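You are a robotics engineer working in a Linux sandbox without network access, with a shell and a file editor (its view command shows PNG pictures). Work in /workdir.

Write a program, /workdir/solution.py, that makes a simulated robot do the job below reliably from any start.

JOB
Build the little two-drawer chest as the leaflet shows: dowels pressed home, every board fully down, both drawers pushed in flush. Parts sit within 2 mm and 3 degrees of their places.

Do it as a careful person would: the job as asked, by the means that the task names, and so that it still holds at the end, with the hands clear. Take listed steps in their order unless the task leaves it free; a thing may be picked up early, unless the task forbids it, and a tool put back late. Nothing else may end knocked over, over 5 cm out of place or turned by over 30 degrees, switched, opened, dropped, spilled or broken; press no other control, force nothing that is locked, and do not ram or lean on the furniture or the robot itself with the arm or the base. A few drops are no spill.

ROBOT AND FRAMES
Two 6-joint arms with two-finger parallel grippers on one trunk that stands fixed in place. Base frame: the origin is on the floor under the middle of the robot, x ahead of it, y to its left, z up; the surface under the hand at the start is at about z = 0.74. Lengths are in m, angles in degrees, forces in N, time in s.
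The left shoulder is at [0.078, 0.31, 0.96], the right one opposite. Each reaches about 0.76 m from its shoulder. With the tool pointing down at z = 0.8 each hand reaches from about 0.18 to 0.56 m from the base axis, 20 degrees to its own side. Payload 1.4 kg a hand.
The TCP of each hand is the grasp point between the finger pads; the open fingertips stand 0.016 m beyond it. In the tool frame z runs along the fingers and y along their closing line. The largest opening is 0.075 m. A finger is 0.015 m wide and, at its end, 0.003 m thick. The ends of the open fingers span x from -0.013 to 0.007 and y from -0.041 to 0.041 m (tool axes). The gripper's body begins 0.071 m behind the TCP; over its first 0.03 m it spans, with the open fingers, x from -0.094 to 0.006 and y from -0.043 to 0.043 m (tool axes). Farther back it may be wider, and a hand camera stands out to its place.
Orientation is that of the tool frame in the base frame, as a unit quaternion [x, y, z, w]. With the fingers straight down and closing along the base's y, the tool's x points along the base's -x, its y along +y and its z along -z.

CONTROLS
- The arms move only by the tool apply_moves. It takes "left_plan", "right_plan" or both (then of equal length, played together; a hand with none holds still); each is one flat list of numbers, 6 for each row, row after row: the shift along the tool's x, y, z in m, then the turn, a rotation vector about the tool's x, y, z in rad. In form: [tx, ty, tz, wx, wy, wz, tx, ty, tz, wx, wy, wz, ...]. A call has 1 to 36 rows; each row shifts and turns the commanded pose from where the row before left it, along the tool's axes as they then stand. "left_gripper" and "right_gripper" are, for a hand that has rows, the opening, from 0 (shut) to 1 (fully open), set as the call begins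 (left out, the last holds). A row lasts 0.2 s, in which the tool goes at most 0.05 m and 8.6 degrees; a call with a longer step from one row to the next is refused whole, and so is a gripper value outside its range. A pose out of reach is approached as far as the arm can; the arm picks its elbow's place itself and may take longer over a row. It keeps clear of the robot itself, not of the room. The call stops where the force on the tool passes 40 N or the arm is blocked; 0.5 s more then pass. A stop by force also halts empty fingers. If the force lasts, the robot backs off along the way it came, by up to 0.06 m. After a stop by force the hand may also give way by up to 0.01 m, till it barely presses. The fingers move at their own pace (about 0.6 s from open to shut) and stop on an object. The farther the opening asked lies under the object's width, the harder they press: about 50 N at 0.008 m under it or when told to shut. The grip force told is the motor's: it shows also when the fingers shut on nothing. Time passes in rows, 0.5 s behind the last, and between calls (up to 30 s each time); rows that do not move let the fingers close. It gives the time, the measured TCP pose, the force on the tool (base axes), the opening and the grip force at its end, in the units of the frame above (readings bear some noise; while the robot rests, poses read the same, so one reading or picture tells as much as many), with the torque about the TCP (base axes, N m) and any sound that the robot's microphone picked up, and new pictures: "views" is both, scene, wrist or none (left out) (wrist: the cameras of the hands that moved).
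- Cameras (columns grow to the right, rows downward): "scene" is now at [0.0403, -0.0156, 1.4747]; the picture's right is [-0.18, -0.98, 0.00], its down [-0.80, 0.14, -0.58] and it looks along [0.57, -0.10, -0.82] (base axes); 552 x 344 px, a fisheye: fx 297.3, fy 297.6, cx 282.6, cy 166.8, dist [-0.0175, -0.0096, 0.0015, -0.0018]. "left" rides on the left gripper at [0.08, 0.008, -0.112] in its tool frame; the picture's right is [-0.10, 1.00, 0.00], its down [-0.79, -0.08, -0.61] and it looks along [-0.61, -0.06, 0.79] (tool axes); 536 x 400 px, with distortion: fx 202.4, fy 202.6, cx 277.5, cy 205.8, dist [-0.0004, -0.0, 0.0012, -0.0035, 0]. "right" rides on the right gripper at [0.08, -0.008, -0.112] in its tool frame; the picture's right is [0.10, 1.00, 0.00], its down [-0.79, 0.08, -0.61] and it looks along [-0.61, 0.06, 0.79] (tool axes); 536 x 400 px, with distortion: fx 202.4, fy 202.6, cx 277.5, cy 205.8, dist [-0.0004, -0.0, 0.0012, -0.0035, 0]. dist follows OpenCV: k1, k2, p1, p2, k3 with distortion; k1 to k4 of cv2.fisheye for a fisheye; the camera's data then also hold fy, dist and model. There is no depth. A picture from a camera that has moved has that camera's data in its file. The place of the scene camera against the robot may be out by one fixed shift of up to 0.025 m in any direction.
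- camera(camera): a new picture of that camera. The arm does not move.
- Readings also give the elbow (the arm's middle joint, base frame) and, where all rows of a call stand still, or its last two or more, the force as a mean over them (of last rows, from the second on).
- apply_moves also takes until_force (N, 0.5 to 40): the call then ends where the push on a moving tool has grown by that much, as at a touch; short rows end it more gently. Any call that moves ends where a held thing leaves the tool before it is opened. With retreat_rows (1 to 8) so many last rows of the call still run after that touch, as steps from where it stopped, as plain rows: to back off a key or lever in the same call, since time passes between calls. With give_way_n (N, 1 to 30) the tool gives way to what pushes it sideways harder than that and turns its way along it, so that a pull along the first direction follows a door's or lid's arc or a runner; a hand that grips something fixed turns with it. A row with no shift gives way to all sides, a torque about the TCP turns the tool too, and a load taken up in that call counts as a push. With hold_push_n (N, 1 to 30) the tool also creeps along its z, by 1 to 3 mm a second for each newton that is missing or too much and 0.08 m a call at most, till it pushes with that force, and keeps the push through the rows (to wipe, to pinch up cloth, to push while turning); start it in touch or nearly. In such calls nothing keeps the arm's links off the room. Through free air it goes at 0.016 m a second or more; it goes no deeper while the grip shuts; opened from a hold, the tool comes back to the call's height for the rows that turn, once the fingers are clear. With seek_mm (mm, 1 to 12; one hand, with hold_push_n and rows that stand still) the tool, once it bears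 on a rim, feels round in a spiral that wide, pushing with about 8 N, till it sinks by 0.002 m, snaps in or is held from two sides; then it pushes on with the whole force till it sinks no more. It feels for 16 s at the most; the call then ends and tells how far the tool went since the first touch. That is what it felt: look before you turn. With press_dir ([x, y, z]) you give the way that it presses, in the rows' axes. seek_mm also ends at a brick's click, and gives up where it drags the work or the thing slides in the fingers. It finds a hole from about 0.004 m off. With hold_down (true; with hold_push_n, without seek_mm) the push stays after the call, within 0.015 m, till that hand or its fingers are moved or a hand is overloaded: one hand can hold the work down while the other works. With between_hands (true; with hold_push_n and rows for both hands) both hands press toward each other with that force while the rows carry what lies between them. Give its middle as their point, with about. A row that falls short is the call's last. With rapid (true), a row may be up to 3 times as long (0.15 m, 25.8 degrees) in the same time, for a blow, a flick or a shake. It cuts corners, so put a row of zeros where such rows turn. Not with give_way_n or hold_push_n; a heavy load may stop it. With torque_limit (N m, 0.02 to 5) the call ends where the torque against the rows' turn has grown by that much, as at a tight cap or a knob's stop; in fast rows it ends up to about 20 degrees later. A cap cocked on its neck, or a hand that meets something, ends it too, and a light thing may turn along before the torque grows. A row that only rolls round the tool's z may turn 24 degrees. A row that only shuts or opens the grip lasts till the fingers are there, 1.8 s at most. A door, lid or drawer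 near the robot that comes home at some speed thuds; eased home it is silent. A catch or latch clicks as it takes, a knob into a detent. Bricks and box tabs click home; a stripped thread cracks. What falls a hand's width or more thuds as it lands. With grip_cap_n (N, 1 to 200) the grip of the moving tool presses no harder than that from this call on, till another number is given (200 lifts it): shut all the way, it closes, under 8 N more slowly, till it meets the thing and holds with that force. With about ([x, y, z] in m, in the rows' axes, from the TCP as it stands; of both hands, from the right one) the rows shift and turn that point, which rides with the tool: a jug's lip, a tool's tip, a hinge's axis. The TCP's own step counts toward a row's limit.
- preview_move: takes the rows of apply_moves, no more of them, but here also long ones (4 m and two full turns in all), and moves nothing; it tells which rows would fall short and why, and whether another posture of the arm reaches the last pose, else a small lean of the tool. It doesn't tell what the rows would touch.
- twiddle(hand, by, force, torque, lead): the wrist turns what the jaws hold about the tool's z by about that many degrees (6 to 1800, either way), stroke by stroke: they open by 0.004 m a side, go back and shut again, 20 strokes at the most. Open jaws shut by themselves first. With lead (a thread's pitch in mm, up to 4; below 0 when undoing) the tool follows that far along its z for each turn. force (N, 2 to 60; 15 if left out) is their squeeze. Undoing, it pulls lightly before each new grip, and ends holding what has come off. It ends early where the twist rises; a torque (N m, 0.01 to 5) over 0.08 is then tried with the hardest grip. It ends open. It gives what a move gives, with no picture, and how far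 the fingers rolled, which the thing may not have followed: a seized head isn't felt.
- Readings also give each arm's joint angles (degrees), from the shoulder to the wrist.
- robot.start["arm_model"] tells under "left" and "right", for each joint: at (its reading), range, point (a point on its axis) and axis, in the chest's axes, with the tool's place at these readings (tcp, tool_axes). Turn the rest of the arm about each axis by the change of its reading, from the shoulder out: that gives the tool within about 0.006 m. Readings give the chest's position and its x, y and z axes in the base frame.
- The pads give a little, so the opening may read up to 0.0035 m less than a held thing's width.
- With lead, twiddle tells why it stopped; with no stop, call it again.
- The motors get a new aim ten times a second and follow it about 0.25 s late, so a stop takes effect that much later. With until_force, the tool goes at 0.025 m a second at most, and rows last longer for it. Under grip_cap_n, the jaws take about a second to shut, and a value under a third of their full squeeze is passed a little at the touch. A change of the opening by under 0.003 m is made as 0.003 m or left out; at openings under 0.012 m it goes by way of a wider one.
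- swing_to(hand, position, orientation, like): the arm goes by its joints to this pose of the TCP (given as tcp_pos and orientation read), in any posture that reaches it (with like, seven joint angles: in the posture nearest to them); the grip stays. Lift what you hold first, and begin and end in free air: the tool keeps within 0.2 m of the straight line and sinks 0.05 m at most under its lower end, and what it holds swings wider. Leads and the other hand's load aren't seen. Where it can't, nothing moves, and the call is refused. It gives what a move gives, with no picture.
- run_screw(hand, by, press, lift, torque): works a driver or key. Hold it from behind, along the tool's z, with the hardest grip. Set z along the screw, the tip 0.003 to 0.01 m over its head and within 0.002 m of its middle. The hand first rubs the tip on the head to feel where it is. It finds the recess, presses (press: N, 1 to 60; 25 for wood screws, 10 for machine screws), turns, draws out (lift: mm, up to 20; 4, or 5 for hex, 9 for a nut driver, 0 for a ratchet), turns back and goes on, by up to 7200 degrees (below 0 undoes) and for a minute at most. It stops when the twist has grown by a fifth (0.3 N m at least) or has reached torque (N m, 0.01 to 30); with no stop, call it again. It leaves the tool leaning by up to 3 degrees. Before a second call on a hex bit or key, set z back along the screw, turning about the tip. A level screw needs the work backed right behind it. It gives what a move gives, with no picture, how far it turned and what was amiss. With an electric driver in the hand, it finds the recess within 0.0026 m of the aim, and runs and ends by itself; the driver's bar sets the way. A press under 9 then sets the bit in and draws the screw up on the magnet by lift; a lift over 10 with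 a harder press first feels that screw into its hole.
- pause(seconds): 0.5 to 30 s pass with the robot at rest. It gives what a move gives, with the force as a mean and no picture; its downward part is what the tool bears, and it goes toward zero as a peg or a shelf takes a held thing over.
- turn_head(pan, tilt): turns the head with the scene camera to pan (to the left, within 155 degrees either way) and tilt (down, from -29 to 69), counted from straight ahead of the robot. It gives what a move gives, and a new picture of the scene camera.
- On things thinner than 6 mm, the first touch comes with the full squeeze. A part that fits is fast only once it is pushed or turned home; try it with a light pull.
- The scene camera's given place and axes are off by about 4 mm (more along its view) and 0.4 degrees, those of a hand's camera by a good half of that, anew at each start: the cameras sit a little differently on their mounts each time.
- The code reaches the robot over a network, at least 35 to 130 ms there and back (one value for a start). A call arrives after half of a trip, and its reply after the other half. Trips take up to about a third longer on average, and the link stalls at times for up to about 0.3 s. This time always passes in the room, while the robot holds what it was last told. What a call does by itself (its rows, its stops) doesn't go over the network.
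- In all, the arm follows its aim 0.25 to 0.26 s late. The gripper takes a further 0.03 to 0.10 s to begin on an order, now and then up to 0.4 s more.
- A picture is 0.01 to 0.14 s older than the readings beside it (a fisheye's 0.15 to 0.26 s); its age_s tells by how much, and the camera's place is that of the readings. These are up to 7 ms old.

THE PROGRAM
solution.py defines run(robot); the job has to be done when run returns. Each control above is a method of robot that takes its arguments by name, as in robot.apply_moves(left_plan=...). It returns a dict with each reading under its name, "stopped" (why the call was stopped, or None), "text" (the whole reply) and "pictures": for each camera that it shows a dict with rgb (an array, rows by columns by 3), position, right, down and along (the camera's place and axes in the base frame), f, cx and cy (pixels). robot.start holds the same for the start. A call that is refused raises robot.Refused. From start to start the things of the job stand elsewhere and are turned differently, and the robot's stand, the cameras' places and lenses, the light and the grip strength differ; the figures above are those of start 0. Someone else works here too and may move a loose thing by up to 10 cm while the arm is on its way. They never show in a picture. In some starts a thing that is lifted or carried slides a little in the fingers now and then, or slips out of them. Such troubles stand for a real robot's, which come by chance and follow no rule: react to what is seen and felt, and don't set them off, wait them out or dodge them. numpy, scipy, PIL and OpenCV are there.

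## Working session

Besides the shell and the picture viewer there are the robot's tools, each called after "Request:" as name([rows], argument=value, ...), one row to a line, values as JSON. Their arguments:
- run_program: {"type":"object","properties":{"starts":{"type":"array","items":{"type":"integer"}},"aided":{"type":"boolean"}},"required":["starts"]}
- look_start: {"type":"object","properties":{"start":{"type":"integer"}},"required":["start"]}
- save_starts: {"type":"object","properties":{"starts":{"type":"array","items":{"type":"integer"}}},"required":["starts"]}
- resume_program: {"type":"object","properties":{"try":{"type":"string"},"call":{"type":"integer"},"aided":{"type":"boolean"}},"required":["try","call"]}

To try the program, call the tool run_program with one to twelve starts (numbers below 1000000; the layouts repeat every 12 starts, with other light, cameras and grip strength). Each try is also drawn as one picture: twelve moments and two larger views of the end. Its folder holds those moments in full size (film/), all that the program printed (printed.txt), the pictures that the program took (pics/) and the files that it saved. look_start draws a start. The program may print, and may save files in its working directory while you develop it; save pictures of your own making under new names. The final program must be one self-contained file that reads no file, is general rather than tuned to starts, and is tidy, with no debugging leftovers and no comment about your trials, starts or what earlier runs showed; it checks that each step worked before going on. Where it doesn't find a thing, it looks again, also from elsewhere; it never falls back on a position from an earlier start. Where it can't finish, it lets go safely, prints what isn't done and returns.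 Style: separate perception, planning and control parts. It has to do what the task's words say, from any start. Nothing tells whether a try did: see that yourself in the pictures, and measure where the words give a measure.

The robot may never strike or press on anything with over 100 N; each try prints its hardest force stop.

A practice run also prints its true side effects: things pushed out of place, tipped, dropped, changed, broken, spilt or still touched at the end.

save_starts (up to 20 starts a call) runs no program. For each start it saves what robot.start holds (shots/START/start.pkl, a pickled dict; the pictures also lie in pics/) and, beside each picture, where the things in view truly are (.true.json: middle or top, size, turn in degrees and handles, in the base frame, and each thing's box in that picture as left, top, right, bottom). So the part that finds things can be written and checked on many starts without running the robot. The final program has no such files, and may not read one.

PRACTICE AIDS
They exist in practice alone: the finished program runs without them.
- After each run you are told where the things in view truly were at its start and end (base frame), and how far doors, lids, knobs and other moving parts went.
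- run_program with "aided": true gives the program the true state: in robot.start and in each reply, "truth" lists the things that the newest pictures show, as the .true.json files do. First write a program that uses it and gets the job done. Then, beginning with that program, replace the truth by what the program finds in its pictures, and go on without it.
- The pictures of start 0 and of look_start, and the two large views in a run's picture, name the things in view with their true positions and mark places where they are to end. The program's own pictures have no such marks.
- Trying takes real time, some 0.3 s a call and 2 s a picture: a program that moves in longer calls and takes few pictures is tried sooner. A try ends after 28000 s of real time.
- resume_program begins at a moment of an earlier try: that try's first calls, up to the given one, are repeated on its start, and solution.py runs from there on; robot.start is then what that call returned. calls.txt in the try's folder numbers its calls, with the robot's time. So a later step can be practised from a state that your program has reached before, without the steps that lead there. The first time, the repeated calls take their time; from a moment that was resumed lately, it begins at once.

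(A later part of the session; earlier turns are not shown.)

```bash
cd /workdir; cat src/h_planner.py
```

```text
# ======================================================================================
# Planning: room to move, routes, grasps, meetings of the hands, and views
# ======================================================================================

class Space:
    """Tells how far a hand, with what it carries, stays from some obstacles."""

    PATCHES = [surface(lo, hi, min(0.005 + 0.2 * (TIP - hi[2]), 0.017)) for lo, hi, _ in make_hand('', 0, None).boxes]
    HAND = np.vstack(PATCHES)
    # How each of these points moves as the hand opens.
    OPENS = np.vstack([np.tile([0, np.sign(patch[:, 1].mean().round(6)) / 2, 0], (len(patch), 1)) for patch in PATCHES])

    def __init__(self, obstacles, load=None):
        self.solids = Solids(obstacles)
        self.points, self.opens = self.HAND, self.OPENS
        self.margin = 0.03 * (TIP - self.HAND[:, 2])
        if load:
            carried = apply(load.grip, load.shell())
            self.points, self.opens = np.vstack([self.points, carried]), np.vstack([self.opens, 0 * carried])
            self.margin = np.r_[self.margin, np.zeros(len(carried))]

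    def cloud(self, tools, opening):
        return apply(tools, self.points + np.asarray(opening)[..., None, None] * self.opens)

    def clearance(self, tools, opening, far=0.035):
        return (self.solids.distance(self.cloud(tools, opening), far) - self.margin).min(axis=-1)

    def leeway(self, tools, opening):
        """How far off sideways a hand may be when it comes down to these poses."""
        clouds = [self.cloud(raised(tools, up), opening) - self.margin[:, None] * UP for up in (0, 0.025)]
        return np.min([(self.solids.distance(cloud, 0.01, 8) - self.margin / 2).min(axis=-1) for cloud in clouds], axis=0)


def safety(leeway):
    """A score for the room to be off: 0 if ample, less if tight, falling fast once there is none."""
    return np.interp(leeway / MM, [-100, -2, 0, 1, 2, 3, 4], [-300, -16, -8, -4.5, -2, -0.6, 0])


def comfort(q):
    """A score for joint angles: 0 well inside their limits, less near them or at full stretch, minus infinity beyond."""
    room, stretch = joint_room(q), np.maximum(55 - q[..., 2] / DEG, 0)
    return np.where(room > 0, 3 * np.sqrt(np.clip(room / (12 * DEG), 0, 1)) - 3 - 0.03 * stretch, -np.inf)


class Choice:
    """A chosen way to hold something, or a stroke with its end; the tool's pose is in the frame of the grips it came from."""

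    def __init__(self, score=-np.inf, hand=None, tool=None, opening=0.0, width=0.0, end=None):
        self.score, self.hand, self.tool, self.opening, self.width, self.end = score, hand, tool, opening, width, end

    def __bool__(self):
        return bool(self.score > -14)


def best_of(choices):
    return max(choices, key=lambda choice: choice.score, default=Choice())


def other(hand):
    return HANDS[1 - HANDS.index(hand)]


def drawer_places(spacing, turns):
    """Poses at which a drawer rests safely on the board."""
    return [pose((x, y, 0), rot_z(turn)) @ pose((-0.055, 0, 0)) for turn in turns
            for x in np.arange(-0.15, 0.151, spacing) for y in np.arange(-0.324, 0.325, spacing)]


class Planner:
    def __init__(self, world, cal, arms, lenses):
        self.world, self.cal, self.arms, self.lenses = world, cal, arms, lenses
        self.random = np.random.default_rng(0)

    def tool(self, hand):
        return self.cal.tool(hand, self.arms[hand].q, self.arms[hand].sense)

    def hand(self, hand):
        return make_hand(hand, self.arms[hand].width, self.tool(hand))

    def trunk(self):
        return make_trunk(inverse(self.cal.board()))

    def things(self, ignore=()):
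        """The room, the robot's trunk, and all that stands on the table."""
        return [part for part in [self.world.room, self.trunk(), *self.world.parts()] if not part.hand and part not in ignore]

    def space(self, hand):
        """The room that a hand has now, with its load, among the things and the other hand."""
        beside = [part for part in (self.hand(other(hand)), self.world.load(other(hand))) if part]
        return Space(self.things() + beside, self.world.load(hand))

    def near(self, hand, tool):
        """Whether the other arm is near a pose of this hand, or near its way there."""
        way = np.linspace(self.tool(hand)[:3, 3], tool[:3, 3], 6)
        return (np.linalg.norm((way - self.tool(other(hand))[:3, 3])[:, :2], axis=1).min() < 0.3
                or self.apart(hand, np.linspace(self.arms[hand].q, self.cal.joints(hand, tool), 4)) < 0.06)

    def apart(self, hand, joints, beside=None):
        """The least room between the arms while one goes through some joint angles, and the other stays or does so too."""
        others = [skeleton(q, other(hand)) for q in ([self.arms[other(hand)].q] if beside is None else beside)]
        return min(elbow_room(one, another) for one in (skeleton(q, hand) for q in joints) for another in others)

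    def between(self, giver, giving, takings):
        """The room between the arms with one hand at a pose and the other at each of some."""
        return self.apart(giver, [self.cal.joints(giver, giving)], self.cal.joints(other(giver), np.array(takings)))

    def hides(self, hand, tools, part, ignore=()):
        """Whether other things hide a part from a hand's camera, a little above some poses."""
        eyes, point = (raised(tools, 0.03) @ inverse(self.cal.fingers[hand]))[..., :3, 3], part.pose[:3, 3] + 0.003 * UP
        return Solids(self.things([part, *ignore])).cast(point, eyes - point)[0] < 1

    def withdrawal(self, hand):
        """A pose a few centimetres off to which a hand gets clear of everything by the freest way."""
        tool = self.tool(hand)
        ways = unit([UP + back * -tool[:3, 2] + aside * tool[:3, 0] + 1e-3 for back in (0, 1, 4) for aside in (0, -1, 1, -3, 3)])
        tools = np.array([[shifted(tool, length * way) for way in ways] for length in (0.006, 0.018, 0.035)])
        clear = self.space(hand).clearance(tools, self.arms[hand].width, 0.02).sum(axis=0)
        return tools[-1, np.argmax(clear + 0.01 * ways[:, 2] + np.minimum(joint_room(self.cal.joints(hand, tools[-1])), 0))]

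    def ease(self, hand, tools, rise=0.03):
        """The comfort of the joints at some tool poses and above them."""
        return np.minimum(comfort(self.cal.joints(hand, tools)), comfort(self.cal.joints(hand, raised(tools, rise))) + 1)

    def above(self, hand, tool, height):
        """The pose straight over another, as near to a height as the joints allow."""
        tools = np.array([raised(tool, up) for up in np.linspace(height, 0.03, 10)])
        room = joint_room(self.cal.joints(hand, tools))
        return tools[np.argmax(room >= min(DEG, room.max()))]

    def lifted(self, hand, q, height):
        """Joint angles that put the tool higher, drawn in and tilted as far as that takes."""
        tool = self.cal.tool(hand, q)
        outward = self.cal.board()[:3, :3].T @ [np.cos(q[0]), np.sin(q[0]), 0]
        options = [pose(tool[:3, 3] + height * ([0, 0, 1] - inward * outward),
                        rot_about(tilt * DEG * np.cross(outward, [0, 0, 1])) @ tool[:3, :3])
                   for tilt in (0, 8, 16, 26, 38) for inward in (0, 0.4, 1)]
        joints = self.cal.joints(hand, np.array(options))
        return joints[np.argmax(joint_room(joints) > min(0, joint_room(q)))]

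    def route(self, hand, goal, opening):
        """Joint angles along a free way to the goal, and the clearance at each."""
        start, space = self.arms[hand].q, self.space(hand)
        ends = space.clearance(self.cal.tool(hand, np.array([start, goal])), opening).min() - 0.001
        apart = min(self.apart(hand, [start, goal]) - 0.002, 0)
        ups = [[[self.lifted(hand, q, h) for h in (0.025, 0.05, 0.09, 0.13)[:n]] for n in range(5)] for q in (start, goal)]
        ways = [[start, *a, *b[::-1], goal] for a in ups[0] for b in ups[1]]
        for _ in range(30):
            a, b = (up[self.random.integers(1, 5)] for up in ups)
            via = (a[-1] + b[-1]) / 2 + self.random.normal([0, -10, -5, 0, 0, 0], [12, 12, 15, 20, 15, 20]) * DEG
            ways.append([start, *a, np.clip(via, JOINT_LOW, JOINT_HIGH), *b[::-1], goal])
        levers = np.array([0.4, 0.4, 0.35, 0.25, 0.18, 0.12])
        lengths = [np.linalg.norm(np.diff(way, axis=0) * levers, axis=1) for way in ways]
        best, lowest = None, np.inf
        for i in np.argsort([length.sum() for length in lengths]):
            if lengths[i].sum() < lowest and np.all(np.isfinite(ways[i])):
                path = np.vstack([start] + [np.linspace(a, b, int(length / 0.015) + 2)[1:]
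                                            for a, b, length in zip(ways[i], ways[i][1:], lengths[i])])
                clear = space.clearance(self.cal.tool(hand, path), opening)
                cost = lengths[i].sum() * (1 + 25 * np.mean(np.square(np.maximum(1 - clear / 0.025, 0))))
                cost += 1000 * max(min(ends, 0.004) - clear.min(), 0) + 60 * max(min(ends, 0.015) - clear.min(), 0)
                if clear.min() > min(ends, 0.001) and cost < lowest and self.apart(hand, path[::2]) > apart:
                    best, lowest = (path, clear), cost
        if best is None:
            raise Trouble(f'the {hand} hand finds no free way')
        return best

    def choose(self, hand, grips, places, ignore=()):
        """The best of the grips for a part that is to be taken or left at each of some places."""
        tools = np.array(places)[:, None] @ grips.tools
        scores = grips.merits + self.ease(hand, tools).sum(axis=0)
        space, best = Space(self.things(ignore)), Choice()
        order = np.argsort(-scores)
        for batch in np.array_split(order, len(order) // 12 + 1):
            if len(batch) and scores[batch[0]] > max(best.score, -14):
                rated = scores[batch] + safety(space.leeway(tools[:, batch], grips.opening).min(axis=0))
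                best = best_of([best, Choice(rated.max(), hand, grips.tools[batch[rated.argmax()]], grips.opening, grips.width)])
        return best

    def leeway(self, choice, ignore=()):
        return Space(self.things(ignore)).leeway(choice.tool, choice.opening)

    def either(self, grips, places, ignore=()):
        return best_of([self.choose(hand, grips, places, ignore) for hand in HANDS])

    def vacant(self, part, places):
        """Those of some places where a part would stand free."""
        around, shell = Solids(self.things([part])), part.shell()
        return (place for place in places if around.distance(apply(raised(place, 0.003), shell), 0.01, 4).min() > 0.008)

    def asides(self, part, point):
        """Places, the nearest first, where a drawer or the loose top is out of a point's way, and grips to take it there."""
        if part is self.world.top:
            grips = TOP_GRIPS
            places = [pose((x, y, 0.025)) for x in (-0.13, -0.115, -0.1, -0.085) for y in np.arange(-0.05, 0.051, 0.01)]
        else:
            grips, places = DRAWER_GRIPS, drawer_places(0.012, heading(part.pose) + np.array([0, -20, 20, -45, 45]) * DEG)
        steps = np.array([step_between(part.pose, place) for place in places]) * [1, 1, 0, 0, 0, 0.06]
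        gaps = Solids([part]).distance(apply(part.pose @ inverse(np.array(places)), point), 0.07)
        tried, lengths = [part.pose], np.linalg.norm(steps, axis=1)
        for place in self.vacant(part, [places[i] for i in np.argsort(lengths - 3 * gaps) if lengths[i] < 0.2]):
            if len(tried) <= 12 and min(np.linalg.norm((place - known)[:2, 3]) for known in tried) > 0.019:
                tried.append(place)
                choice = self.either(grips, [part.pose, place], [part])
                if choice.score > -5:
                    yield place, choice

    def landing_level(self, part):
        """The level on which a part comes to rest if it falls from where it is."""
        around, upright = Solids(self.things([part])), pose([*part.pose[:2, 3], 0], rot_z(heading(part.pose)))
        levels = np.arange(part.pose[2, 3], TABLE * MM, -MM)
        gaps = around.distance(apply(upright, part.shell()) + levels[:, None, None] * UP, 0.01).min(axis=1)
        return levels[np.argmax(gaps < 0)] if np.any(gaps < 0) else TABLE * MM

    def handle(self, hand, moved):
        """The best hold on the work board for a hand that is to go along with it."""
        trunk, choices = Space([self.trunk()]), []
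        for grips in map(copy.copy, HANDLES[hand]):
            ends = moved @ grips.tools
            grips.merits = grips.merits / 3 + self.ease(hand, ends) + safety(trunk.clearance(ends, grips.opening))
            choices.append(self.choose(hand, grips, [np.eye(4)]))
        return best_of(choices)

    def relay(self, giver, part, grips, goals):
        """Two grips, back to back, for a long wall: one to take it up, one for the other hand to take it through its goals."""
        along, pairs = grips.tools[:, 0, 3], [(Choice(), Choice())]
        outward = grips.tools[:, 0, 0] * along > 0
        for least in (0.04, 0.06, 0.08, 0.095):
            first = self.choose(giver, grips.only(outward & (along < -least)), [part.pose], [part])
            if first:
                apart = Space([make_hand(giver, grips.opening, first.tool)]).clearance(grips.tools, grips.opening) > 0.015
                wrists = np.linalg.norm(apply(raised(grips.tools, 0.05), HAND_LINE) - apply(first.tool, -TOOL), axis=-1)
                apart &= wrists.min(axis=1) > ARM_GAP + 0.007
                pairs.append((first, self.choose(other(giver), grips.only(outward & (along > 0) & apart), goals, [part])))
        return max(pairs, key=lambda pair: pair[0].score / 3 + pair[1].score)

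    def rendezvous(self, part, choice):
        """Where a held part is best offered to the other hand, upright."""
        draws = self.random.uniform([-0.15, -0.25, 0.04, -np.pi], [0.15, 0.25, 0.16, np.pi], (4000, 4))
        places = np.array([pose(draw[:3], rot_z(draw[3])) for draw in draws])
        giving, taking = places @ inverse(part.grip), places @ choice.tool
        rooms = [joint_room(self.cal.joints(hand, tools))
                 for hand, tools in ((part.hand, giving), (choice.hand, taking), (choice.hand, raised(taking, 0.05)))]
        giver, taker = Space(self.things(), part), Space(self.things())
        free = [i for i in np.argsort(-np.min(rooms, axis=0))[:300] if min(room[i] for room in rooms) > 0
                and min(giver.clearance(giving[i], 0.01), taker.clearance(taking[i], 0.02)) > 0.02]
        if not free:
            raise Trouble(f'the hands find no place to pass the {part.name}')
        gaps = [self.between(part.hand, giving[i], [taking[i], raised(taking[i], 0.05)]) for i in free]
        return places[free[np.argmax(np.minimum(gaps, 0.005).round(3))]]

    def transfer(self, part, last_grips, goals, grips, stages):
        """The grip that takes a part through its goals or, if none does well, to a stage where it is taken anew."""
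        direct = self.either(last_grips, [part.pose, *goals], [part])
        if direct.score > -2.5 or not stages:
            return direct, None

        def rough(ways, places):
            tools = np.array(places)[:, None] @ ways.tools
            return max((ways.merits + self.ease(hand, tools).sum(axis=0)).max() for hand in HANDS)

        def promise(stage):
            return rough(grips, [part.pose, stage]) + rough(last_grips, [stage, *goals])

        best = direct.score, direct, None
        for stage in sorted(self.vacant(part, stages), key=promise, reverse=True)[:6]:
            first = self.either(grips, [part.pose, stage], [part])
            score = first.score / 3 + self.either(last_grips, [stage, *goals], [part]).score - 1.5
            best = max(best, (score, first, stage), key=lambda option: option[0])
        return best[1:]

    def search(self, hand, dowel, make, low, high, ignore=()):
        """The best of a family of grips or strokes for a dowel, by a random search that narrows round the good ones."""
        space = Space(self.things([dowel, *ignore]))
        settings, kept = self.random.uniform(low, high, (500, len(low))), []
        for width in (0.1, 0.06, 0.04, 0.02, 0):
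            tools, openings, tolerances, merits = (np.array(column) for column in zip(*map(make, settings)))
            scores = merits + self.ease(hand, tools).min(axis=1) - 2 * self.hides(hand, tools[:, 0], dowel, ignore)
            hopeful = np.argsort(-scores - safety(tolerances))[:70 if kept else 160]
            hopeful = hopeful[np.isfinite(scores[hopeful])]
            if len(hopeful):
                leeways = np.minimum(space.leeway(tools[hopeful], openings[hopeful, None]).min(axis=1), tolerances[hopeful])
                kept += zip(scores[hopeful] + safety(leeways), settings[hopeful], tools[hopeful], openings[hopeful])
            kept = sorted(kept, key=lambda entry: -entry[0])[:round(4 + 80 * width)]
            if not kept:
                return Choice()
            parents = np.array([entry[1] for entry in kept])[self.random.integers(len(kept), size=100)]
            reach = width * np.minimum(np.subtract(high, low), 2)
            settings = np.clip(parents + self.random.normal(size=parents.shape) * reach, low, high)
        score, _, tools, opening = kept[0]
        return Choice(score, hand, tools[0], opening, end=tools[-1])

    def squeeze(self, hand, dowel, ignore=()):
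        """The best way for a hand to take a lying dowel at all."""
        low, high = [-3.5, -28 * DEG, -10 * DEG, -0.008, -0.003, 0.004], [3.5, 50 * DEG, 10 * DEG, 0.008, 0.003, 0.011]
        return self.search(hand, dowel, lambda settings: squeeze_grip(dowel, settings), low, high, ignore)

    def nudge(self, hand, dowel):
        """The best stroke to rake a lying dowel nearer, if it is far off, or else to push it clear of other things."""
        middle, beside = dowel.pose[:3, 3], Solids(self.things([dowel])[1:])
        outward = {arm: (middle - apply(inverse(self.cal.board()), SHOULDER[arm]))[:2] for arm in HANDS}

        def rake(settings):
            swing, tilt, side = settings
            tools = rake_stroke(dowel, np.arctan2(*outward[hand][::-1]) + swing, tilt, np.copysign(1, side))
            return tools, 0.0, 0.004, -abs(swing) / (15 * DEG) - abs(tilt / DEG - 54) / 6

        def push(settings):
            azimuth, tilt, side, aside = settings
            tools = nudge_stroke(dowel, azimuth, tilt, np.sign(side) * 75 * DEG + side * 25 * DEG, aside)
            # Room that is gained only after more such strokes counts for less.
            strokes = np.arange(0, 7.1, 0.5)
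            rooms = beside.distance(middle + 0.004 * UP + np.outer(NUDGE * strokes, unit((tools[1] - tools[0])[:3, 3])), 0.03, 20)
            gains = (rooms - rooms[0]) / NUDGE
            open_ = np.minimum.accumulate(gains) > -0.08
            weights = np.interp(strokes, [0, 1, 1.5, 7], [0, 1, 0.5, 0.25])
            gain = np.max(gains * weights, where=open_, initial=0) if open_[2] else -1
            merit = np.interp(gain, [-1, 0.1, 0.3, 1], [-30, -12, -6, 0]) - 8 * abs(tools[0, 2, 0]) - abs(aside) / 0.003
            return tools, 0.0, 0.004, merit

        if min(map(np.linalg.norm, outward.values())) > 0.64:
            return self.search(hand, dowel, rake, [-25 * DEG, 40 * DEG, -1], [25 * DEG, 59 * DEG, 1])
        return self.search(hand, dowel, push, [-3.5, 0, -1, -0.0025], [3.5, 54 * DEG, 1, 0.0025])

    def laying(self, dowel, picker):
        """The tool pose for laying a held dowel down, and its place then: on the loose top, or else anywhere in the open."""
        on_top = apply(self.world.top.pose, [(x, y, 0.015) for x in (-0.03, -0.01, 0.01) for y in np.arange(-0.09, 0.1, 0.03)])
        points, open_ = resting_places(self.things(), (-0.12, 0.15, -0.32, 0.33), 0.03)
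        anywhere = points[open_ & (Solids(self.things()).distance(points + 0.02 * UP) > 0.024)] - 0.0045 * UP
        for spots in (on_top[on_top[:, 0] > RAILS[0] * MM], anywhere):
            tool, place = self.laying_at(dowel, picker, spots)
            if tool is not None:
                return tool, place
        raise Trouble('there is no room to lay the dowel down')

    def laying_at(self, dowel, picker, spots):
        """The best way to lay a held dowel at one of some spots so that a hand can take it by one end."""
        ends = np.vstack([apply(dowel.grip, dowel.rounds[0][0]), TIP_CORNERS])
        turns = [tool_axes(azimuth * DEG, tilt * DEG) for azimuth in range(0, 360, 15) for tilt in range(-24, 57, 8)]
        tools = np.reshape([pose(spot - np.r_[R[:2] @ dowel.grip[:3, 3], (ends @ R[2]).min()], R)
                            for R in turns for spot in spots], (-1, 4, 4))
        held = tools @ dowel.grip
        scores = self.ease(dowel.hand, tools) - 8 * np.abs(held[:, 2, 2]) + tools[:, 2, 2] ** 2 - 1
        for loose in self.world.loose_dowels():
            scores -= 6 * (np.linalg.norm((held - loose.pose)[:, :3, 3], axis=1) < 0.04)
        space, best = Space(self.things()), (-14, None, None)
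        for i in np.argsort(-scores)[:400]:
            if scores[i] > best[0]:
                R = rot_z(np.arctan2(held[i, 1, 2], held[i, 0, 2])) @ rot_y(np.pi / 2)
                place = pose([*held[i, :2, 3], spots[i % len(spots), 2] + 0.004], R)
                picks = free_end_grips(place)
                # The dowel may come to rest a little off its place.
                leeways = space.leeway(picks.tools, picks.opening) - 0.005
                score = scores[i] + np.max(picks.merits + self.ease(picker, picks.tools) + safety(leeways))
                score += safety(space.leeway(raised(tools[i], 0.005), self.arms[dowel.hand].width + 0.01) - 0.003)
                best = max(best, (score, tools[i], place), key=lambda option: option[0])
        return best[1:]

    def meeting(self, dowel, leans, overlap):
        """Poses of giver and taker for passing a held dowel, and the taker's lean; the overlap shrinks if it must."""
        giver, taker = dowel.hand, other(dowel.hand)
        hands, space = Space([make_hand(giver, 0.016, np.eye(4))]), Space(self.things())
        for overlap in np.arange(overlap, 0.008, -0.001):
            offsets = np.vstack([spun(dowel.grip @ FLIP) @ inverse(axial_grip(lean, overlap)) for lean in leans])
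            gaps = (hands.solids.distance(hands.cloud(offsets, 0.018)) - 5 * hands.margin).min(axis=1)
            if np.sum(gaps > 0.0015) >= 4:
                break
        side = 1 if giver == 'left' else -1
        low, high = np.array([[0.32, -0.15, 0.86, -110, -10, -110], [0.5, 0.15, 1.06, 10, 100, 110]])
        draws = self.random.uniform(low, high, (3000, 6))
        for width in (0.08, 0.03, 0):
            tools = inverse(self.cal.board()) @ np.array([
                pose(d[:3], tool_axes(side * d[3] * DEG, d[4] * DEG, d[5] * DEG)) for d in draws])[:, None]
            takers = tools @ offsets
            scores = np.where(gaps > 0, 400 * np.minimum(gaps, 0.003), -np.inf) - 8 * tools[..., 2, 3]
            scores += comfort(self.cal.joints(taker, shifted(takers, 0.05 * (tools @ dowel.grip)[..., :3, 2])))
            for hand, T in ((giver, tools), (taker, takers)):
                q, camera = self.cal.joints(hand, T), T @ inverse(self.cal.fingers[hand])
                scores += comfort(q) - np.nan_to_num(np.abs(q[..., 4]) + 0.3 * np.abs(q[..., 5]))
                scores += np.minimum(-camera[..., 2, 2], 0.4)
                scores += 60 * np.minimum(np.minimum(camera[..., 2, 3], apply(T, -TOOL)[..., 2] - 0.03) - 0.13, 0)
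            parents = draws[np.argsort(-scores.max(axis=1))[:30]]
            draws = np.clip(np.repeat(parents, 25, axis=0) + self.random.normal(size=(750, 6)) * width * (high - low), low, high)
        for flat in np.argsort(-scores, axis=None)[:2000:5]:
            i, j = np.unravel_index(flat, scores.shape)
            if (np.isfinite(scores[i, j]) and self.between(giver, tools[i, 0], [takers[i, j]]) > 0.005
                    and space.clearance(np.array([tools[i, 0], takers[i, j]]), 0.02, 0.06).min() > 0.025):
                return tools[i, 0], takers[i, j], leans[j * len(leans) // len(offsets)]
        return None

    def viewpoints(self, hand, points, weights, obstacles):
        """Free tool poses whose camera frames some weighted points, and the points' worth from there; the best come first."""
        count, base = 700, self.cal.board()
        aims = points[self.random.choice(len(points), count, p=weights / weights.sum())]
        draws = self.random.uniform([-70, -10, -100, 0.12], [70, 55, 100, 0.27], (count, 4))
        seat = inverse(self.cal.fingers[hand])
        tools = []
        for aim, (swing, tilt, roll, distance) in zip(aims, draws):
            outward = aim - apply(inverse(base), SHOULDER[hand])
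            R = tool_axes(np.arctan2(outward[1], outward[0]) + swing * DEG, tilt * DEG, roll * DEG)
            ray = unit([*self.random.uniform([-0.8, -0.6], [0.8, 0.6]), 1])
            tools.append(pose(aim - R @ apply(seat, distance * ray), R))
        tools = np.array(tools)
        joints = self.cal.joints(hand, tools)
        tools, joints = (values[joint_room(joints) > 3 * DEG] for values in (tools, joints))
        local = apply(inverse(tools @ seat), points)
        framed = np.all(np.abs(local[..., :2]) < [1.15, 0.85] * local[..., 2:], axis=-1)
        worth = framed * weights * np.minimum(1, 0.18 / np.maximum(np.linalg.norm(local, axis=-1), 0.01)) ** 2
        worth *= np.exp(-0.15 * np.linalg.norm(joints - self.arms[hand].q, axis=1))[:, None]
        space = Space(obstacles, self.world.load(hand))
        for i in np.argsort(-worth.sum(axis=1)):
            if space.clearance(tools[i], self.arms[hand].width) > 0.02:
                yield tools[i], worth[i]

    def view(self, hand, points, weights, floor):
        """The tool pose over a floor whose camera shows most of some weighted points, and how much that is."""
        best = None, 0
        options = (option for option in self.viewpoints(hand, points, weights, self.things()) if option[0][2, 3] > floor)
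        for tool, worth in itertools.islice(options, 40):
            if worth.sum() <= best[1]:
                break
            eye = (tool @ inverse(self.cal.fingers[hand]))[:3, 3]
            solids = Solids(self.things()[1:] + [make_hand(hand, self.arms[hand].width, tool)])
            gain = worth[solids.cast(eye, points - eye)[0] > 0.98].sum()
            if gain > best[1]:
                best = tool, gain
        return best

    def vantage(self, hand, part, way=()):
        """The tool pose whose camera best tells how a part stands to the chest, and the doubt that is left.

        It keeps clear of the hand that holds the part, on their way through some places.
        """
        tools = [place @ inverse(part.grip) for place in (part.pose, *way)] if part.hand else []
        tools += [raised(tool, 0.045) for tool in tools[-1:]]
        busy = [make_hand(part.hand, 0.03, tool) for tool in tools]
        joints = [q for q in (self.cal.joints(part.hand, tool) for tool in tools) if np.all(np.isfinite(q))]
        own, chest = (apply(thing.pose, thing.shell(0.04)) for thing in (part, self.world.chest))
        points = np.vstack([own, chest[np.argsort(Solids([part]).distance(chest, 0.2))[:len(own)]]])
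        lens, best = copy.copy(self.lenses[hand]), (None, np.inf)
        obstacles = self.things() + busy + [part.at(place) for place in (part.pose, *way)]
        options = self.viewpoints(hand, points, np.ones(len(points)), obstacles)
        options = (tool for tool, _ in options if not joints or self.apart(hand, [self.cal.joints(hand, tool)], joints) > 0.03)
        for tool in itertools.islice(options, 50):
            lens.pose = tool @ inverse(self.cal.fingers[hand])
            blockers = self.things([part, self.world.chest]) + busy[:1] + [make_hand(hand, self.arms[hand].width, tool)]
            best = min(best, (tool, foresee(lens, part, self.world.chest, blockers)), key=lambda option: option[1])
        return best
```

```bash
cd /workdir; cat src/i_control.py src/j_survey.py
```

```text
# ======================================================================================
# Control: moving the soft arms, gripping, pressing and looking
# ======================================================================================

def rows_along(hand, joints):
    tools = [forward(q, hand) for q in joints]
    return np.array([step_between(a, b) for a, b in zip(tools, tools[1:])])


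def paced(paths, steps):
    """Joint angles, row by row, along the hands' paths: with given row lengths, starting and ending gently."""
    moves = np.array([rows_along(hand, path) for hand, path in paths.items()])
    sizes = np.maximum(np.linalg.norm(moves[..., :3], axis=2), np.linalg.norm(moves[..., 3:], axis=2) / 3.2).max(axis=0)
    run = np.r_[0, np.cumsum(sizes / steps + 1e-9)]
    for count in itertools.count(1):
        speeds = np.minimum(1, np.minimum(np.arange(1, count + 1) / 2, np.arange(count, 0, -1) / 3))
        if speeds.sum() >= run[-1]:
            break
    marks = np.r_[0, np.cumsum(speeds), speeds.sum()] * run[-1] / speeds.sum()
    return {hand: np.array([np.interp(marks, run, column) for column in path.T]).T for hand, path in paths.items()}


def parked(hand):
    """Joint angles that keep a hand out of the way and out of the scene camera's view."""
    side = 1 if hand == 'left' else -1
    return backward(pose([0.28, side * 0.53, 0.97], tool_axes(side * 20 * DEG, 15 * DEG)), hand)


class Rig:
    """Works the robot, and keeps the world and the calibration in step with it."""

    def __init__(self, robot, world):
        self.robot, self.world = robot, world
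        self.arms = {hand: Arm(hand, robot.start) for hand in HANDS}
        lenses = {hand: Picture(robot.start['pictures'][hand], hand) for hand in HANDS}
        self.cal = Calibration({hand: inverse(forward(arm.q, hand)) @ lenses[hand].given for hand, arm in self.arms.items()})
        self.plan = Planner(world, self.cal, self.arms, lenses)
        self.tool = self.plan.tool
        self.onlooker, self.snaps = None, 0

    def call(self, name, **arguments):
        try:
            reply = getattr(self.robot, name)(**arguments)
        except self.robot.Refused as refusal:
            raise Trouble(f'{name} was refused: {refusal}')
        for hand, arm in self.arms.items():
            if hand + '_tcp_pos' in reply:
                moved = arm.read(reply)
                if moved > 0.15 * DEG:
                    self.cal.travelled(hand, moved)
        if reply.get('stopped'):
            self.forget_command(*HANDS)
        self.snaps += 'snap' in str(reply.get('heard'))
        self.carry()
        return reply

    def carry(self):
        for part in self.world.parts():
            if part.hand:
                part.pose = self.tool(part.hand) @ part.grip

    def send(self, joints, opening=None, **options):
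        """One call of rows through the joint angles of one or both hands; raises Trouble if they do not all run."""
        for hand, path in joints.items():
            options[hand + '_plan'] = rows_along(hand, path).ravel().tolist()
            if opening is not None:
                options[hand + '_gripper'] = float(np.clip(opening / FULL_OPENING, 0, 1))
            self.arms[hand].command = path[-1]
        try:
            reply = self.call('apply_moves', **options)
            fault = reply['stopped'] or next((key for key in reply if 'hand out of reach' in key), None)
            if fault:
                raise Trouble(fault)
        except Trouble:
            self.forget_command(*HANDS)
            raise
        return reply

    def hold_still(self, *hands, rows=1, **options):
        return self.send({hand: [self.arms[hand].command] * (rows + 1) for hand in hands}, **options)

    def forget_command(self, *hands):
        for arm in map(self.arms.get, hands):
            arm.command, arm.command_known, arm.sag = arm.q, False, np.zeros(6)

    def follow(self, paths, steps, opening=None):
        joints = paced({hand: np.vstack([self.arms[hand].command, path]) for hand, path in paths.items()}, steps)
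        for first in range(0, min(map(len, joints.values())) - 1, 36):
            self.send({hand: path[first:first + 37] for hand, path in joints.items()}, opening)

    def regain_command(self, hand):
        """Puts the command where the arm is, after a call that has left it unknown."""
        arm = self.arms[hand]
        if not arm.command_known:
            tool, arm.command = forward(arm.q, hand), arm.q
            with contextlib.suppress(Trouble):
                self.call('swing_to', hand=hand, position=tool[:3, 3].tolist(),
                          orientation=Rotation.from_matrix(tool[:3, :3]).as_quat().tolist())
            arm.command_known = True

    def move(self, hand, goal, opening=None, wary=False):
        """Takes a hand to some joint angles by a free way, and tells if it got there; if wary, it stops before a tight spot."""
        arm, load = self.arms[hand], self.world.load(hand)
        if not np.all(np.isfinite(goal)):
            raise Trouble(f'the {hand} hand does not reach')
        self.onlooker = None if hand == self.onlooker else self.onlooker
        self.regain_command(hand)
        opening = None if load else opening
        path, clear = self.plan.route(hand, goal, max(arm.width, opening or 0))
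        stop = np.flatnonzero(clear[:np.flatnonzero(clear < 0.011).max(initial=0)] > 0.015).max(initial=0)
        short = wary and stop > 6
        if short:
            path, clear = path[:stop + 1], clear[:stop + 1]
        steps = np.clip(1.2 * np.minimum(clear[1:], clear[:-1]), 0.008, 0.03 if load else 0.04)
        fade = np.clip(np.linspace(4, -4, len(path)), 0, 1)[:, None]
        last = np.clip((path[-1] - path[max(-4, -len(path))]) / STICKING, -1, 1)
        path = path + fade * (arm.command - arm.q) + fade[::-1] * 0.8 * STICKING * last
        arm.sag = np.zeros(6)
        self.follow({hand: path[1:]}, steps, opening)
        if np.abs(arm.command - arm.q).max() > 2.2 * DEG:
            self.forget_command(hand)
        return not short

    def travel(self, hand, tool, opening=None):
        """Takes a hand to a pose, with a look before any tight spot."""
        if not self.move(hand, self.cal.joints(hand, tool), opening, wary=True):
            before = self.plan.space(hand).clearance(tool, self.arms[hand].width)
            self.look(hand)
            if self.plan.space(hand).clearance(tool, self.arms[hand].width) < min(before - 0.002, 0):
                raise Trouble(f'something is in the way of the {hand} hand')
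            self.move(hand, self.cal.joints(hand, tool), opening)

    def go(self, hand, tool, opening=None):
        """Takes a hand to a pose, with the other one out of its way."""
        if self.plan.near(hand, tool):
            self.park(other(hand))
        self.travel(hand, tool, opening)

    def park(self, *hands):
        for hand in hands:
            if np.abs(self.arms[hand].q - parked(hand)).max() > 5 * DEG:
                self.move(hand, parked(hand))

    def course(self, hand, goal, force=(0, 0, 0), point=TIP_MIDDLE):
        """Commands that move a hand straight to a pose, leading each joint by its friction and by a force to be added."""
        self.regain_command(hand)
        arm = self.arms[hand]
        start, shares = self.tool(hand) @ pose(point), np.linspace(0, 1, 9)
        tools = np.array([blend(start, goal @ pose(point), share) for share in shares]) @ pose(-point)
        path = self.cal.joints(hand, tools, arm.sense)
        way = path[-1] - path[0]
        path += self.cal.joints(hand, goal, np.where(np.abs(way) > 0.15 * DEG, np.sign(way), arm.sense)) - path[-1]
        if joint_room(path).min() < min(joint_room(arm.q), 0) - 6 * DEG:
            raise Trouble(f'the {hand} hand does not reach')
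        moving = np.abs(way) > np.array([0.03, 0.03, 0.04, 0.06, 0.08, 0.25]) * DEG
        lead = arm.command - arm.q
        taut = (lead - arm.sag) * np.sign(way) > 0.5 * STICKING
        lead = np.where(moving & ~taut, arm.sag + STICKING * np.sign(way), lead)
        extra = jacobian(path[-1], hand, point)[:3].T @ self.cal.board()[:3, :3] @ force / STIFFNESS
        path = path[1:] + lead + shares[1:, None] * extra
        path[-1] = np.where(moving, path[-1], arm.command + extra)
        return path

    def glide(self, hand, goal, step=0.008, **options):
        self.follow({hand: self.course(hand, goal, **options)}, step)

    def is_at(self, hand, goal, point, within, way, turn):
        """Whether a point of a hand is where the goal puts it; along a given way it may be further off."""
        error = apply(self.tool(hand), point) - apply(goal, point)
        askew = np.linalg.norm(step_between(self.tool(hand), goal)[3:])
        return np.linalg.norm(error - 0.6 * (error @ way) * way) < within and askew < turn

    def settle(self, hand, goal, point=TIP_MIDDLE, within=0.0008, tries=4, way=UP, turn=DEG):
        """Corrects a hand until it is at its goal, or has had so many tries."""
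        for _ in range(tries):
            if self.is_at(hand, goal, point, within, way, turn):
                break
            self.glide(hand, goal, point=point)

    def relax(self, *hands):
        """Takes back the commands to where the arms are, so that they no longer push."""
        for hand in hands:
            self.regain_command(hand)
        self.follow({hand: [self.arms[hand].q] for hand in hands}, 0.015)
        for hand in hands:
            self.arms[hand].sag = np.zeros(6)

    def rise(self, hand, height, step=0.01):
        """Lifts a hand straight up, or as nearly so as the arm can."""
        self.glide(hand, self.cal.tool(hand, self.plan.lifted(hand, self.arms[hand].q, height)), step)

    def press(self, hand, force):
        """Presses straight down for some seconds."""
        rows = {hand + '_plan': [0.0] * 6 * 20}
        try:
            self.call('apply_moves', hold_push_n=force, press_dir=(-self.tool(hand)[2, :3]).tolist(), **rows)
        finally:
            self.forget_command(hand)
            self.world.chest.stir(1)

    def set_fingers(self, hand, opening):
        self.hold_still(hand, opening=opening)
        return self.arms[hand].width

    def release(self, hand, opening):
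        load = self.world.load(hand)
        if load:
            load.hand = load.errand = None
        self.set_fingers(hand, opening)
        self.world.chest.stir(0.5)

    def look(self, *hands):
        """Takes pictures, also with an onlooker's camera, and refines all by them; tells the pictures and the parts seen."""
        hands += (self.onlooker,) * (self.onlooker not in (None, *hands))
        reply = self.hold_still(*hands, views='wrist')
        pictures = [Picture(reply['pictures'][hand], hand) for hand in hands]
        for picture in pictures:
            arm = self.arms[picture.hand]
            picture.pose, picture.cov, _ = self.cal.expect(arm.hand, arm.q, arm.sense)
        blockers = [self.world.room] + [self.plan.hand(hand) for hand in HANDS]
        tools = {hand: self.tool(hand) for hand in HANDS}
        parts = self.world.parts()
        seen = observe(pictures, parts, blockers)
        for picture in pictures:
            picture.blockers, picture.solids = blockers, Solids(parts + blockers[1:])
            tools[picture.hand] = picture.pose @ self.cal.fingers[picture.hand]
            if picture.sound:
                self.cal.learn(picture.hand, self.arms[picture.hand].q, self.arms[picture.hand].sense, picture)
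        for part in seen:
            if part.hand:
                part.grip = inverse(tools[part.hand]) @ part.pose
        self.carry()
        return pictures, seen


# ======================================================================================
# The job: finding the board and the loose parts
# ======================================================================================

BOARD_LEVEL = 0.749
DRAWER_AREA = (-0.185, 0.3, -0.37, 0.37)
DOWEL_AREA = (-0.2, 0.42, -0.42, 0.42)
# Tool places (x, y toward the hand's side, z) and attitudes (swing, tilt, roll) for the first pictures.
FIRST_VIEWS = [(-0.03, 0.1, 0.2, 0, 15, 0), (0, 0.06, 0.17, 0, 25, 50), (-0.02, 0.12, 0.16, 0, 20, -50),
               (-0.05, 0.08, 0.15, 30, 25, 0), (-0.03, 0.12, 0.16, -25, 25, 0)]


class Survey:
    """Finds out where the board, the hands and the loose parts are."""

    def __init__(self, rig):
        self.rig, self.world, self.cal, self.plan = rig, rig.world, rig.cal, rig.plan

    def begin(self):
        self.rig.follow({hand: np.linspace(self.rig.arms[hand].q, parked(hand), 8)[1:] for hand in HANDS}, 0.04)
        self.overview()
        for hand in HANDS:
            self.calibrate(hand)

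    def scene(self):
        """A scene picture that is fitted to the board, and the board's pose as this camera has it."""
        for pan, tilt in ((6, 55), (0, 50), (18, 58), (-10, 60)):
            picture = Picture(self.rig.call('turn_head', pan=pan, tilt=tilt)['pictures']['scene'])
            rough = find_board(picture, BOARD_LEVEL)
            if rough is not None:
                picture.pose, picture.cov = inverse(rough) @ picture.given, spread(15, 15, 15, 0.8, 0.8, 0.8)
                known = [part for part in self.world.parts() if not part.lost and not part.hand]
                picture.blockers = [self.world.room]
                refine([picture], known, [], picture.blockers)
                if picture.sound:
                    board = picture.given @ inverse(picture.pose)
                    return picture, pose([*board[:2, 3], BOARD_LEVEL], rot_z(heading(board)))
        raise Trouble('the work board is not in sight')

    def overview(self):
        """Places the board and the drawers by the scene camera."""
        picture, board = self.scene()
        self.cal.set_board(board, 15 * MM, 1.2 * DEG)
        self.add_drawers(picture)

    def relocate(self):
        """Finds the parts that are no longer where they were: from near by, or else over the whole board."""
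        self.rig.park(*HANDS)
        for part in self.world.lost():
            if part not in self.world.drawers:
                self.look_for(part)
        self.rig.park(*HANDS)
        picture = self.scene()[0]
        self.world.drawers = [drawer for drawer in self.world.drawers if drawer not in self.world.lost()]
        self.add_drawers(picture)
        for part in self.world.lost():
            if not self.recognise(picture, part, 0.5):
                raise Trouble(f'the {part.name} is nowhere to be seen')

    def look_for(self, part):
        """Looks from well above at the place that a lost part was taken from, and at the one where it was last."""
        for place in (part.taken_from, part.pose):
            part.pose, points = place, apply(place, part.shell(0.03))
            part.doubt(4 * RESTING)
            picture = self.look_at(points, np.ones(len(points)), floor=0.14)
            if not part.lost or picture and picture.sound and self.recognise(picture, part, 0.65):
                return

    def recognise(self, picture, part, share):
        """Tries a lost part in a picture at all places to which it may have gone or leant, and tells if it was found."""
        places = [shifted(part.pose, (x, y, 0)) for x, y in itertools.product(np.arange(-0.1, 0.11, 0.025), repeat=2)]
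        places += [part.pose @ pose((x, 0, 0), rot_x(lean * DEG)) for x in (0, -0.015, 0.015) for lean in (-10, 10, -22, 22)]
        place = track_down(picture, part, self.world.besides(part), places, spread(10, 10, 3, 2, 2, 8), share)
        if place is not None:
            part.pose, part.lost = place, False
            part.doubt(spread(3, 3, 3, 1, 1, 2))
        return place is not None

    def shift_board(self, board, shift, turn):
        self.world.room.pose = inverse(board) @ self.cal.board() @ self.world.room.pose
        self.cal.set_board(board, shift, turn)
        self.rig.carry()

    def add_drawers(self, picture):
        masks = []
        for _ in range(4):
            picture.solids, picture.free = Solids(self.world.parts() + masks), None
            place = spot_drawer(picture, DRAWER_AREA) if len(self.world.drawers) < 2 else None
            if place is None:
                break
            drawer = make_drawer(place)
            drawer.doubt(spread(5, 5, 2, 1.5, 1.5, 4))
            (self.world.drawers if confirm(picture, drawer, self.world.parts()) else masks).append(drawer)
            drawer.rest(0)
            drawer.stir(2)

    def calibrate(self, hand):
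        side = 1 if hand == 'left' else -1
        sound, offsets = 0, []
        for x, y, z, swing, tilt, roll in FIRST_VIEWS:
            place = np.array([x, side * y, z])
            outward = unit((place - apply(inverse(self.cal.board()), SHOULDER[hand])) * [1, 1, 0])
            R = tool_axes(np.arctan2(outward[1], outward[0]) - side * swing * DEG, tilt * DEG, roll * DEG)
            tools = np.array([pose(place - back * outward, R) for back in np.arange(0, 0.25, 0.01)])
            reachable = joint_room(self.cal.joints(hand, tools)) > 3 * DEG
            if reachable.any():
                self.rig.travel(hand, tools[reachable.argmax()], FULL_OPENING)
                picture = self.rig.look(hand)[0][0]
                sound += picture.sound
                offsets.append(spot_fingers(picture, self.rig.arms[hand].width, self.cal.fingers[hand]))
        self.rig.park(hand)
        offsets = [offset for offset in offsets if offset is not None]
        if sound < 3 or not offsets:
            raise Trouble(f'the {hand} camera does not make out the board and the fingers')
        self.cal.fingers[hand] = self.cal.fingers[hand] @ step_pose(np.median(offsets, axis=0))

    def look_at(self, points, weights, floor=0.0):
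        """Takes the picture that shows most of some weighted points, with the fingers over a floor; None if no hand can."""
        views = {hand: self.plan.view(hand, points, weights, floor) for hand in HANDS}
        hand = max(HANDS, key=lambda hand: views[hand][1])
        if views[hand][0] is None:
            return None
        self.rig.go(hand, views[hand][0])
        return self.rig.look(hand)[0][0]

    def watch(self, part, way):
        """Posts the free hand where its camera shows the chest and a held part on its way there."""
        hand = other(part.hand)
        tool = self.plan.vantage(hand, part, way)[0]
        if tool is not None:
            self.rig.travel(hand, tool)
            self.rig.onlooker = hand
        self.rig.look(part.hand)

    def inspect(self, part):
        """Measures how a part stands on the chest, and tells if it was seen."""
        views = {hand: self.plan.vantage(hand, part) for hand in HANDS}
        hand = min(HANDS, key=lambda hand: views[hand][1])
        if views[hand][0] is None:
            raise Trouble(f'no hand can look at the {part.name}')
        self.rig.go(hand, views[hand][0])
        part.stir(0.5)
        return part in self.rig.look(hand)[1]

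    def under_top(self):
        """What a dowel can lie on if it has rolled under the loose top, and the area there."""
        top = self.world.top
        return self.plan.things([top]), np.repeat(top.pose[:2, 3], 2) + [-0.085, 0.085, -0.155, 0.155]

    def update_dowels(self, picture, area=DOWEL_AREA):
        """Strikes out the loose dowels that a picture does not show where it should, and enters the new ones."""
        if not picture.sound:
            return
        counts = picture.counts
        for dowel in self.world.loose_dowels():
            looked, found = counts.get(dowel, (0, 0))
            buried = Solids(self.world.besides(dowel)).distance(dowel.pose[None, :3, 3]).min() < 0.001
            if buried or looked >= 10 and found < 0.45 * looked:
                self.world.dowels.remove(dowel)
        picture.solids, picture.free = Solids(self.world.parts() + picture.blockers[1:]), None
        for place in spot_dowels(picture, self.plan.things(), area) + spot_dowels(picture, *self.under_top()):
            dowel = make_dowel(place)
            dowel.doubt(spread(1, 1, 3, 3, 3, 1) if stands(dowel) else spread(2, 2, 0.4, 2, 2, 8))
            if confirm(picture, dowel, self.world.parts()) and stands_out(picture, dowel):
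                axis, eye = apply(dowel.pose, [[0, 0, z] for z in (-0.008, 0, 0.008)]), picture.pose[:3, 3]
                twice = self.world.dowels and np.isfinite(Solids(self.world.dowels).cast(eye, axis - eye)[0]).any()
                # Next to a drawer, wood counts as a dowel only if the drawer itself has been made out.
                walled = any(Solids([drawer]).distance(axis).min() < (0.002 if looked < 1.7 * found else 0.02)
                             for drawer, (looked, found) in counts.items() if drawer in self.world.drawers)
                before = axis + np.linspace(0, 0.03, 7)[:, None, None] * unit(eye - axis)
                fitted = Solids([self.world.chest.pegs()]).distance(before).min() < 0.005
                if not (twice or walled or fitted) and Solids(self.world.parts()).distance(axis).max() > 0.002:
                    self.world.dowels.append(dowel)

    def look_round(self, hand, place):
        """Looks for dowels round a place, from where a hand is, and tells if any has come or gone."""
        known = list(self.world.dowels)
        self.update_dowels(self.rig.look(hand)[0][0], np.repeat(place[:2, 3], 2) + [-0.07, 0.07, -0.07, 0.07])
        return self.world.dowels != known

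    def still_there(self, dowel):
        """Takes another look at a loose dowel, and strikes it out unless it shows."""
        points = apply(dowel.pose, dowel.shell()) + 0.002 * UP
        picture = self.look_at(points, np.ones(len(points)))
        if picture is not None and not stands_out(picture, dowel):
            self.world.dowels.remove(dowel)
        return dowel in self.world.dowels

    def find_dowels(self, wanted, near=None, views=12):
        """Looks round, first near the holder or a given point, until so many loose dowels are known."""
        layers = resting_places(self.plan.things(), DOWEL_AREA, 0.008), resting_places(*self.under_top(), 0.02)
        points = np.vstack([points[open_] for points, open_ in layers])
        middle = np.c_[np.clip(points[:, 0], -0.12, 0.3), np.full(len(points), HOLDER_Y * MM)] if near is None else near[:2]
        weights = np.exp(-np.linalg.norm(points[:, :2] - middle, axis=1) / 0.05) * np.where(points[:, 2] > 0.03, 0.1, 1)
        for _ in range(views):
            if len(self.world.loose_dowels()) >= wanted:
                break
            some = self.plan.random.choice(len(points), 700, p=weights / weights.sum())
            picture = self.look_at(points[some], np.ones(len(some)))
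            weights[some] *= 0.1 if picture is None else 0.7
            if picture is not None:
                weights *= 1.02 - np.minimum(1, 1.5 * sight(picture, points)[1])
                self.update_dowels(picture)
```

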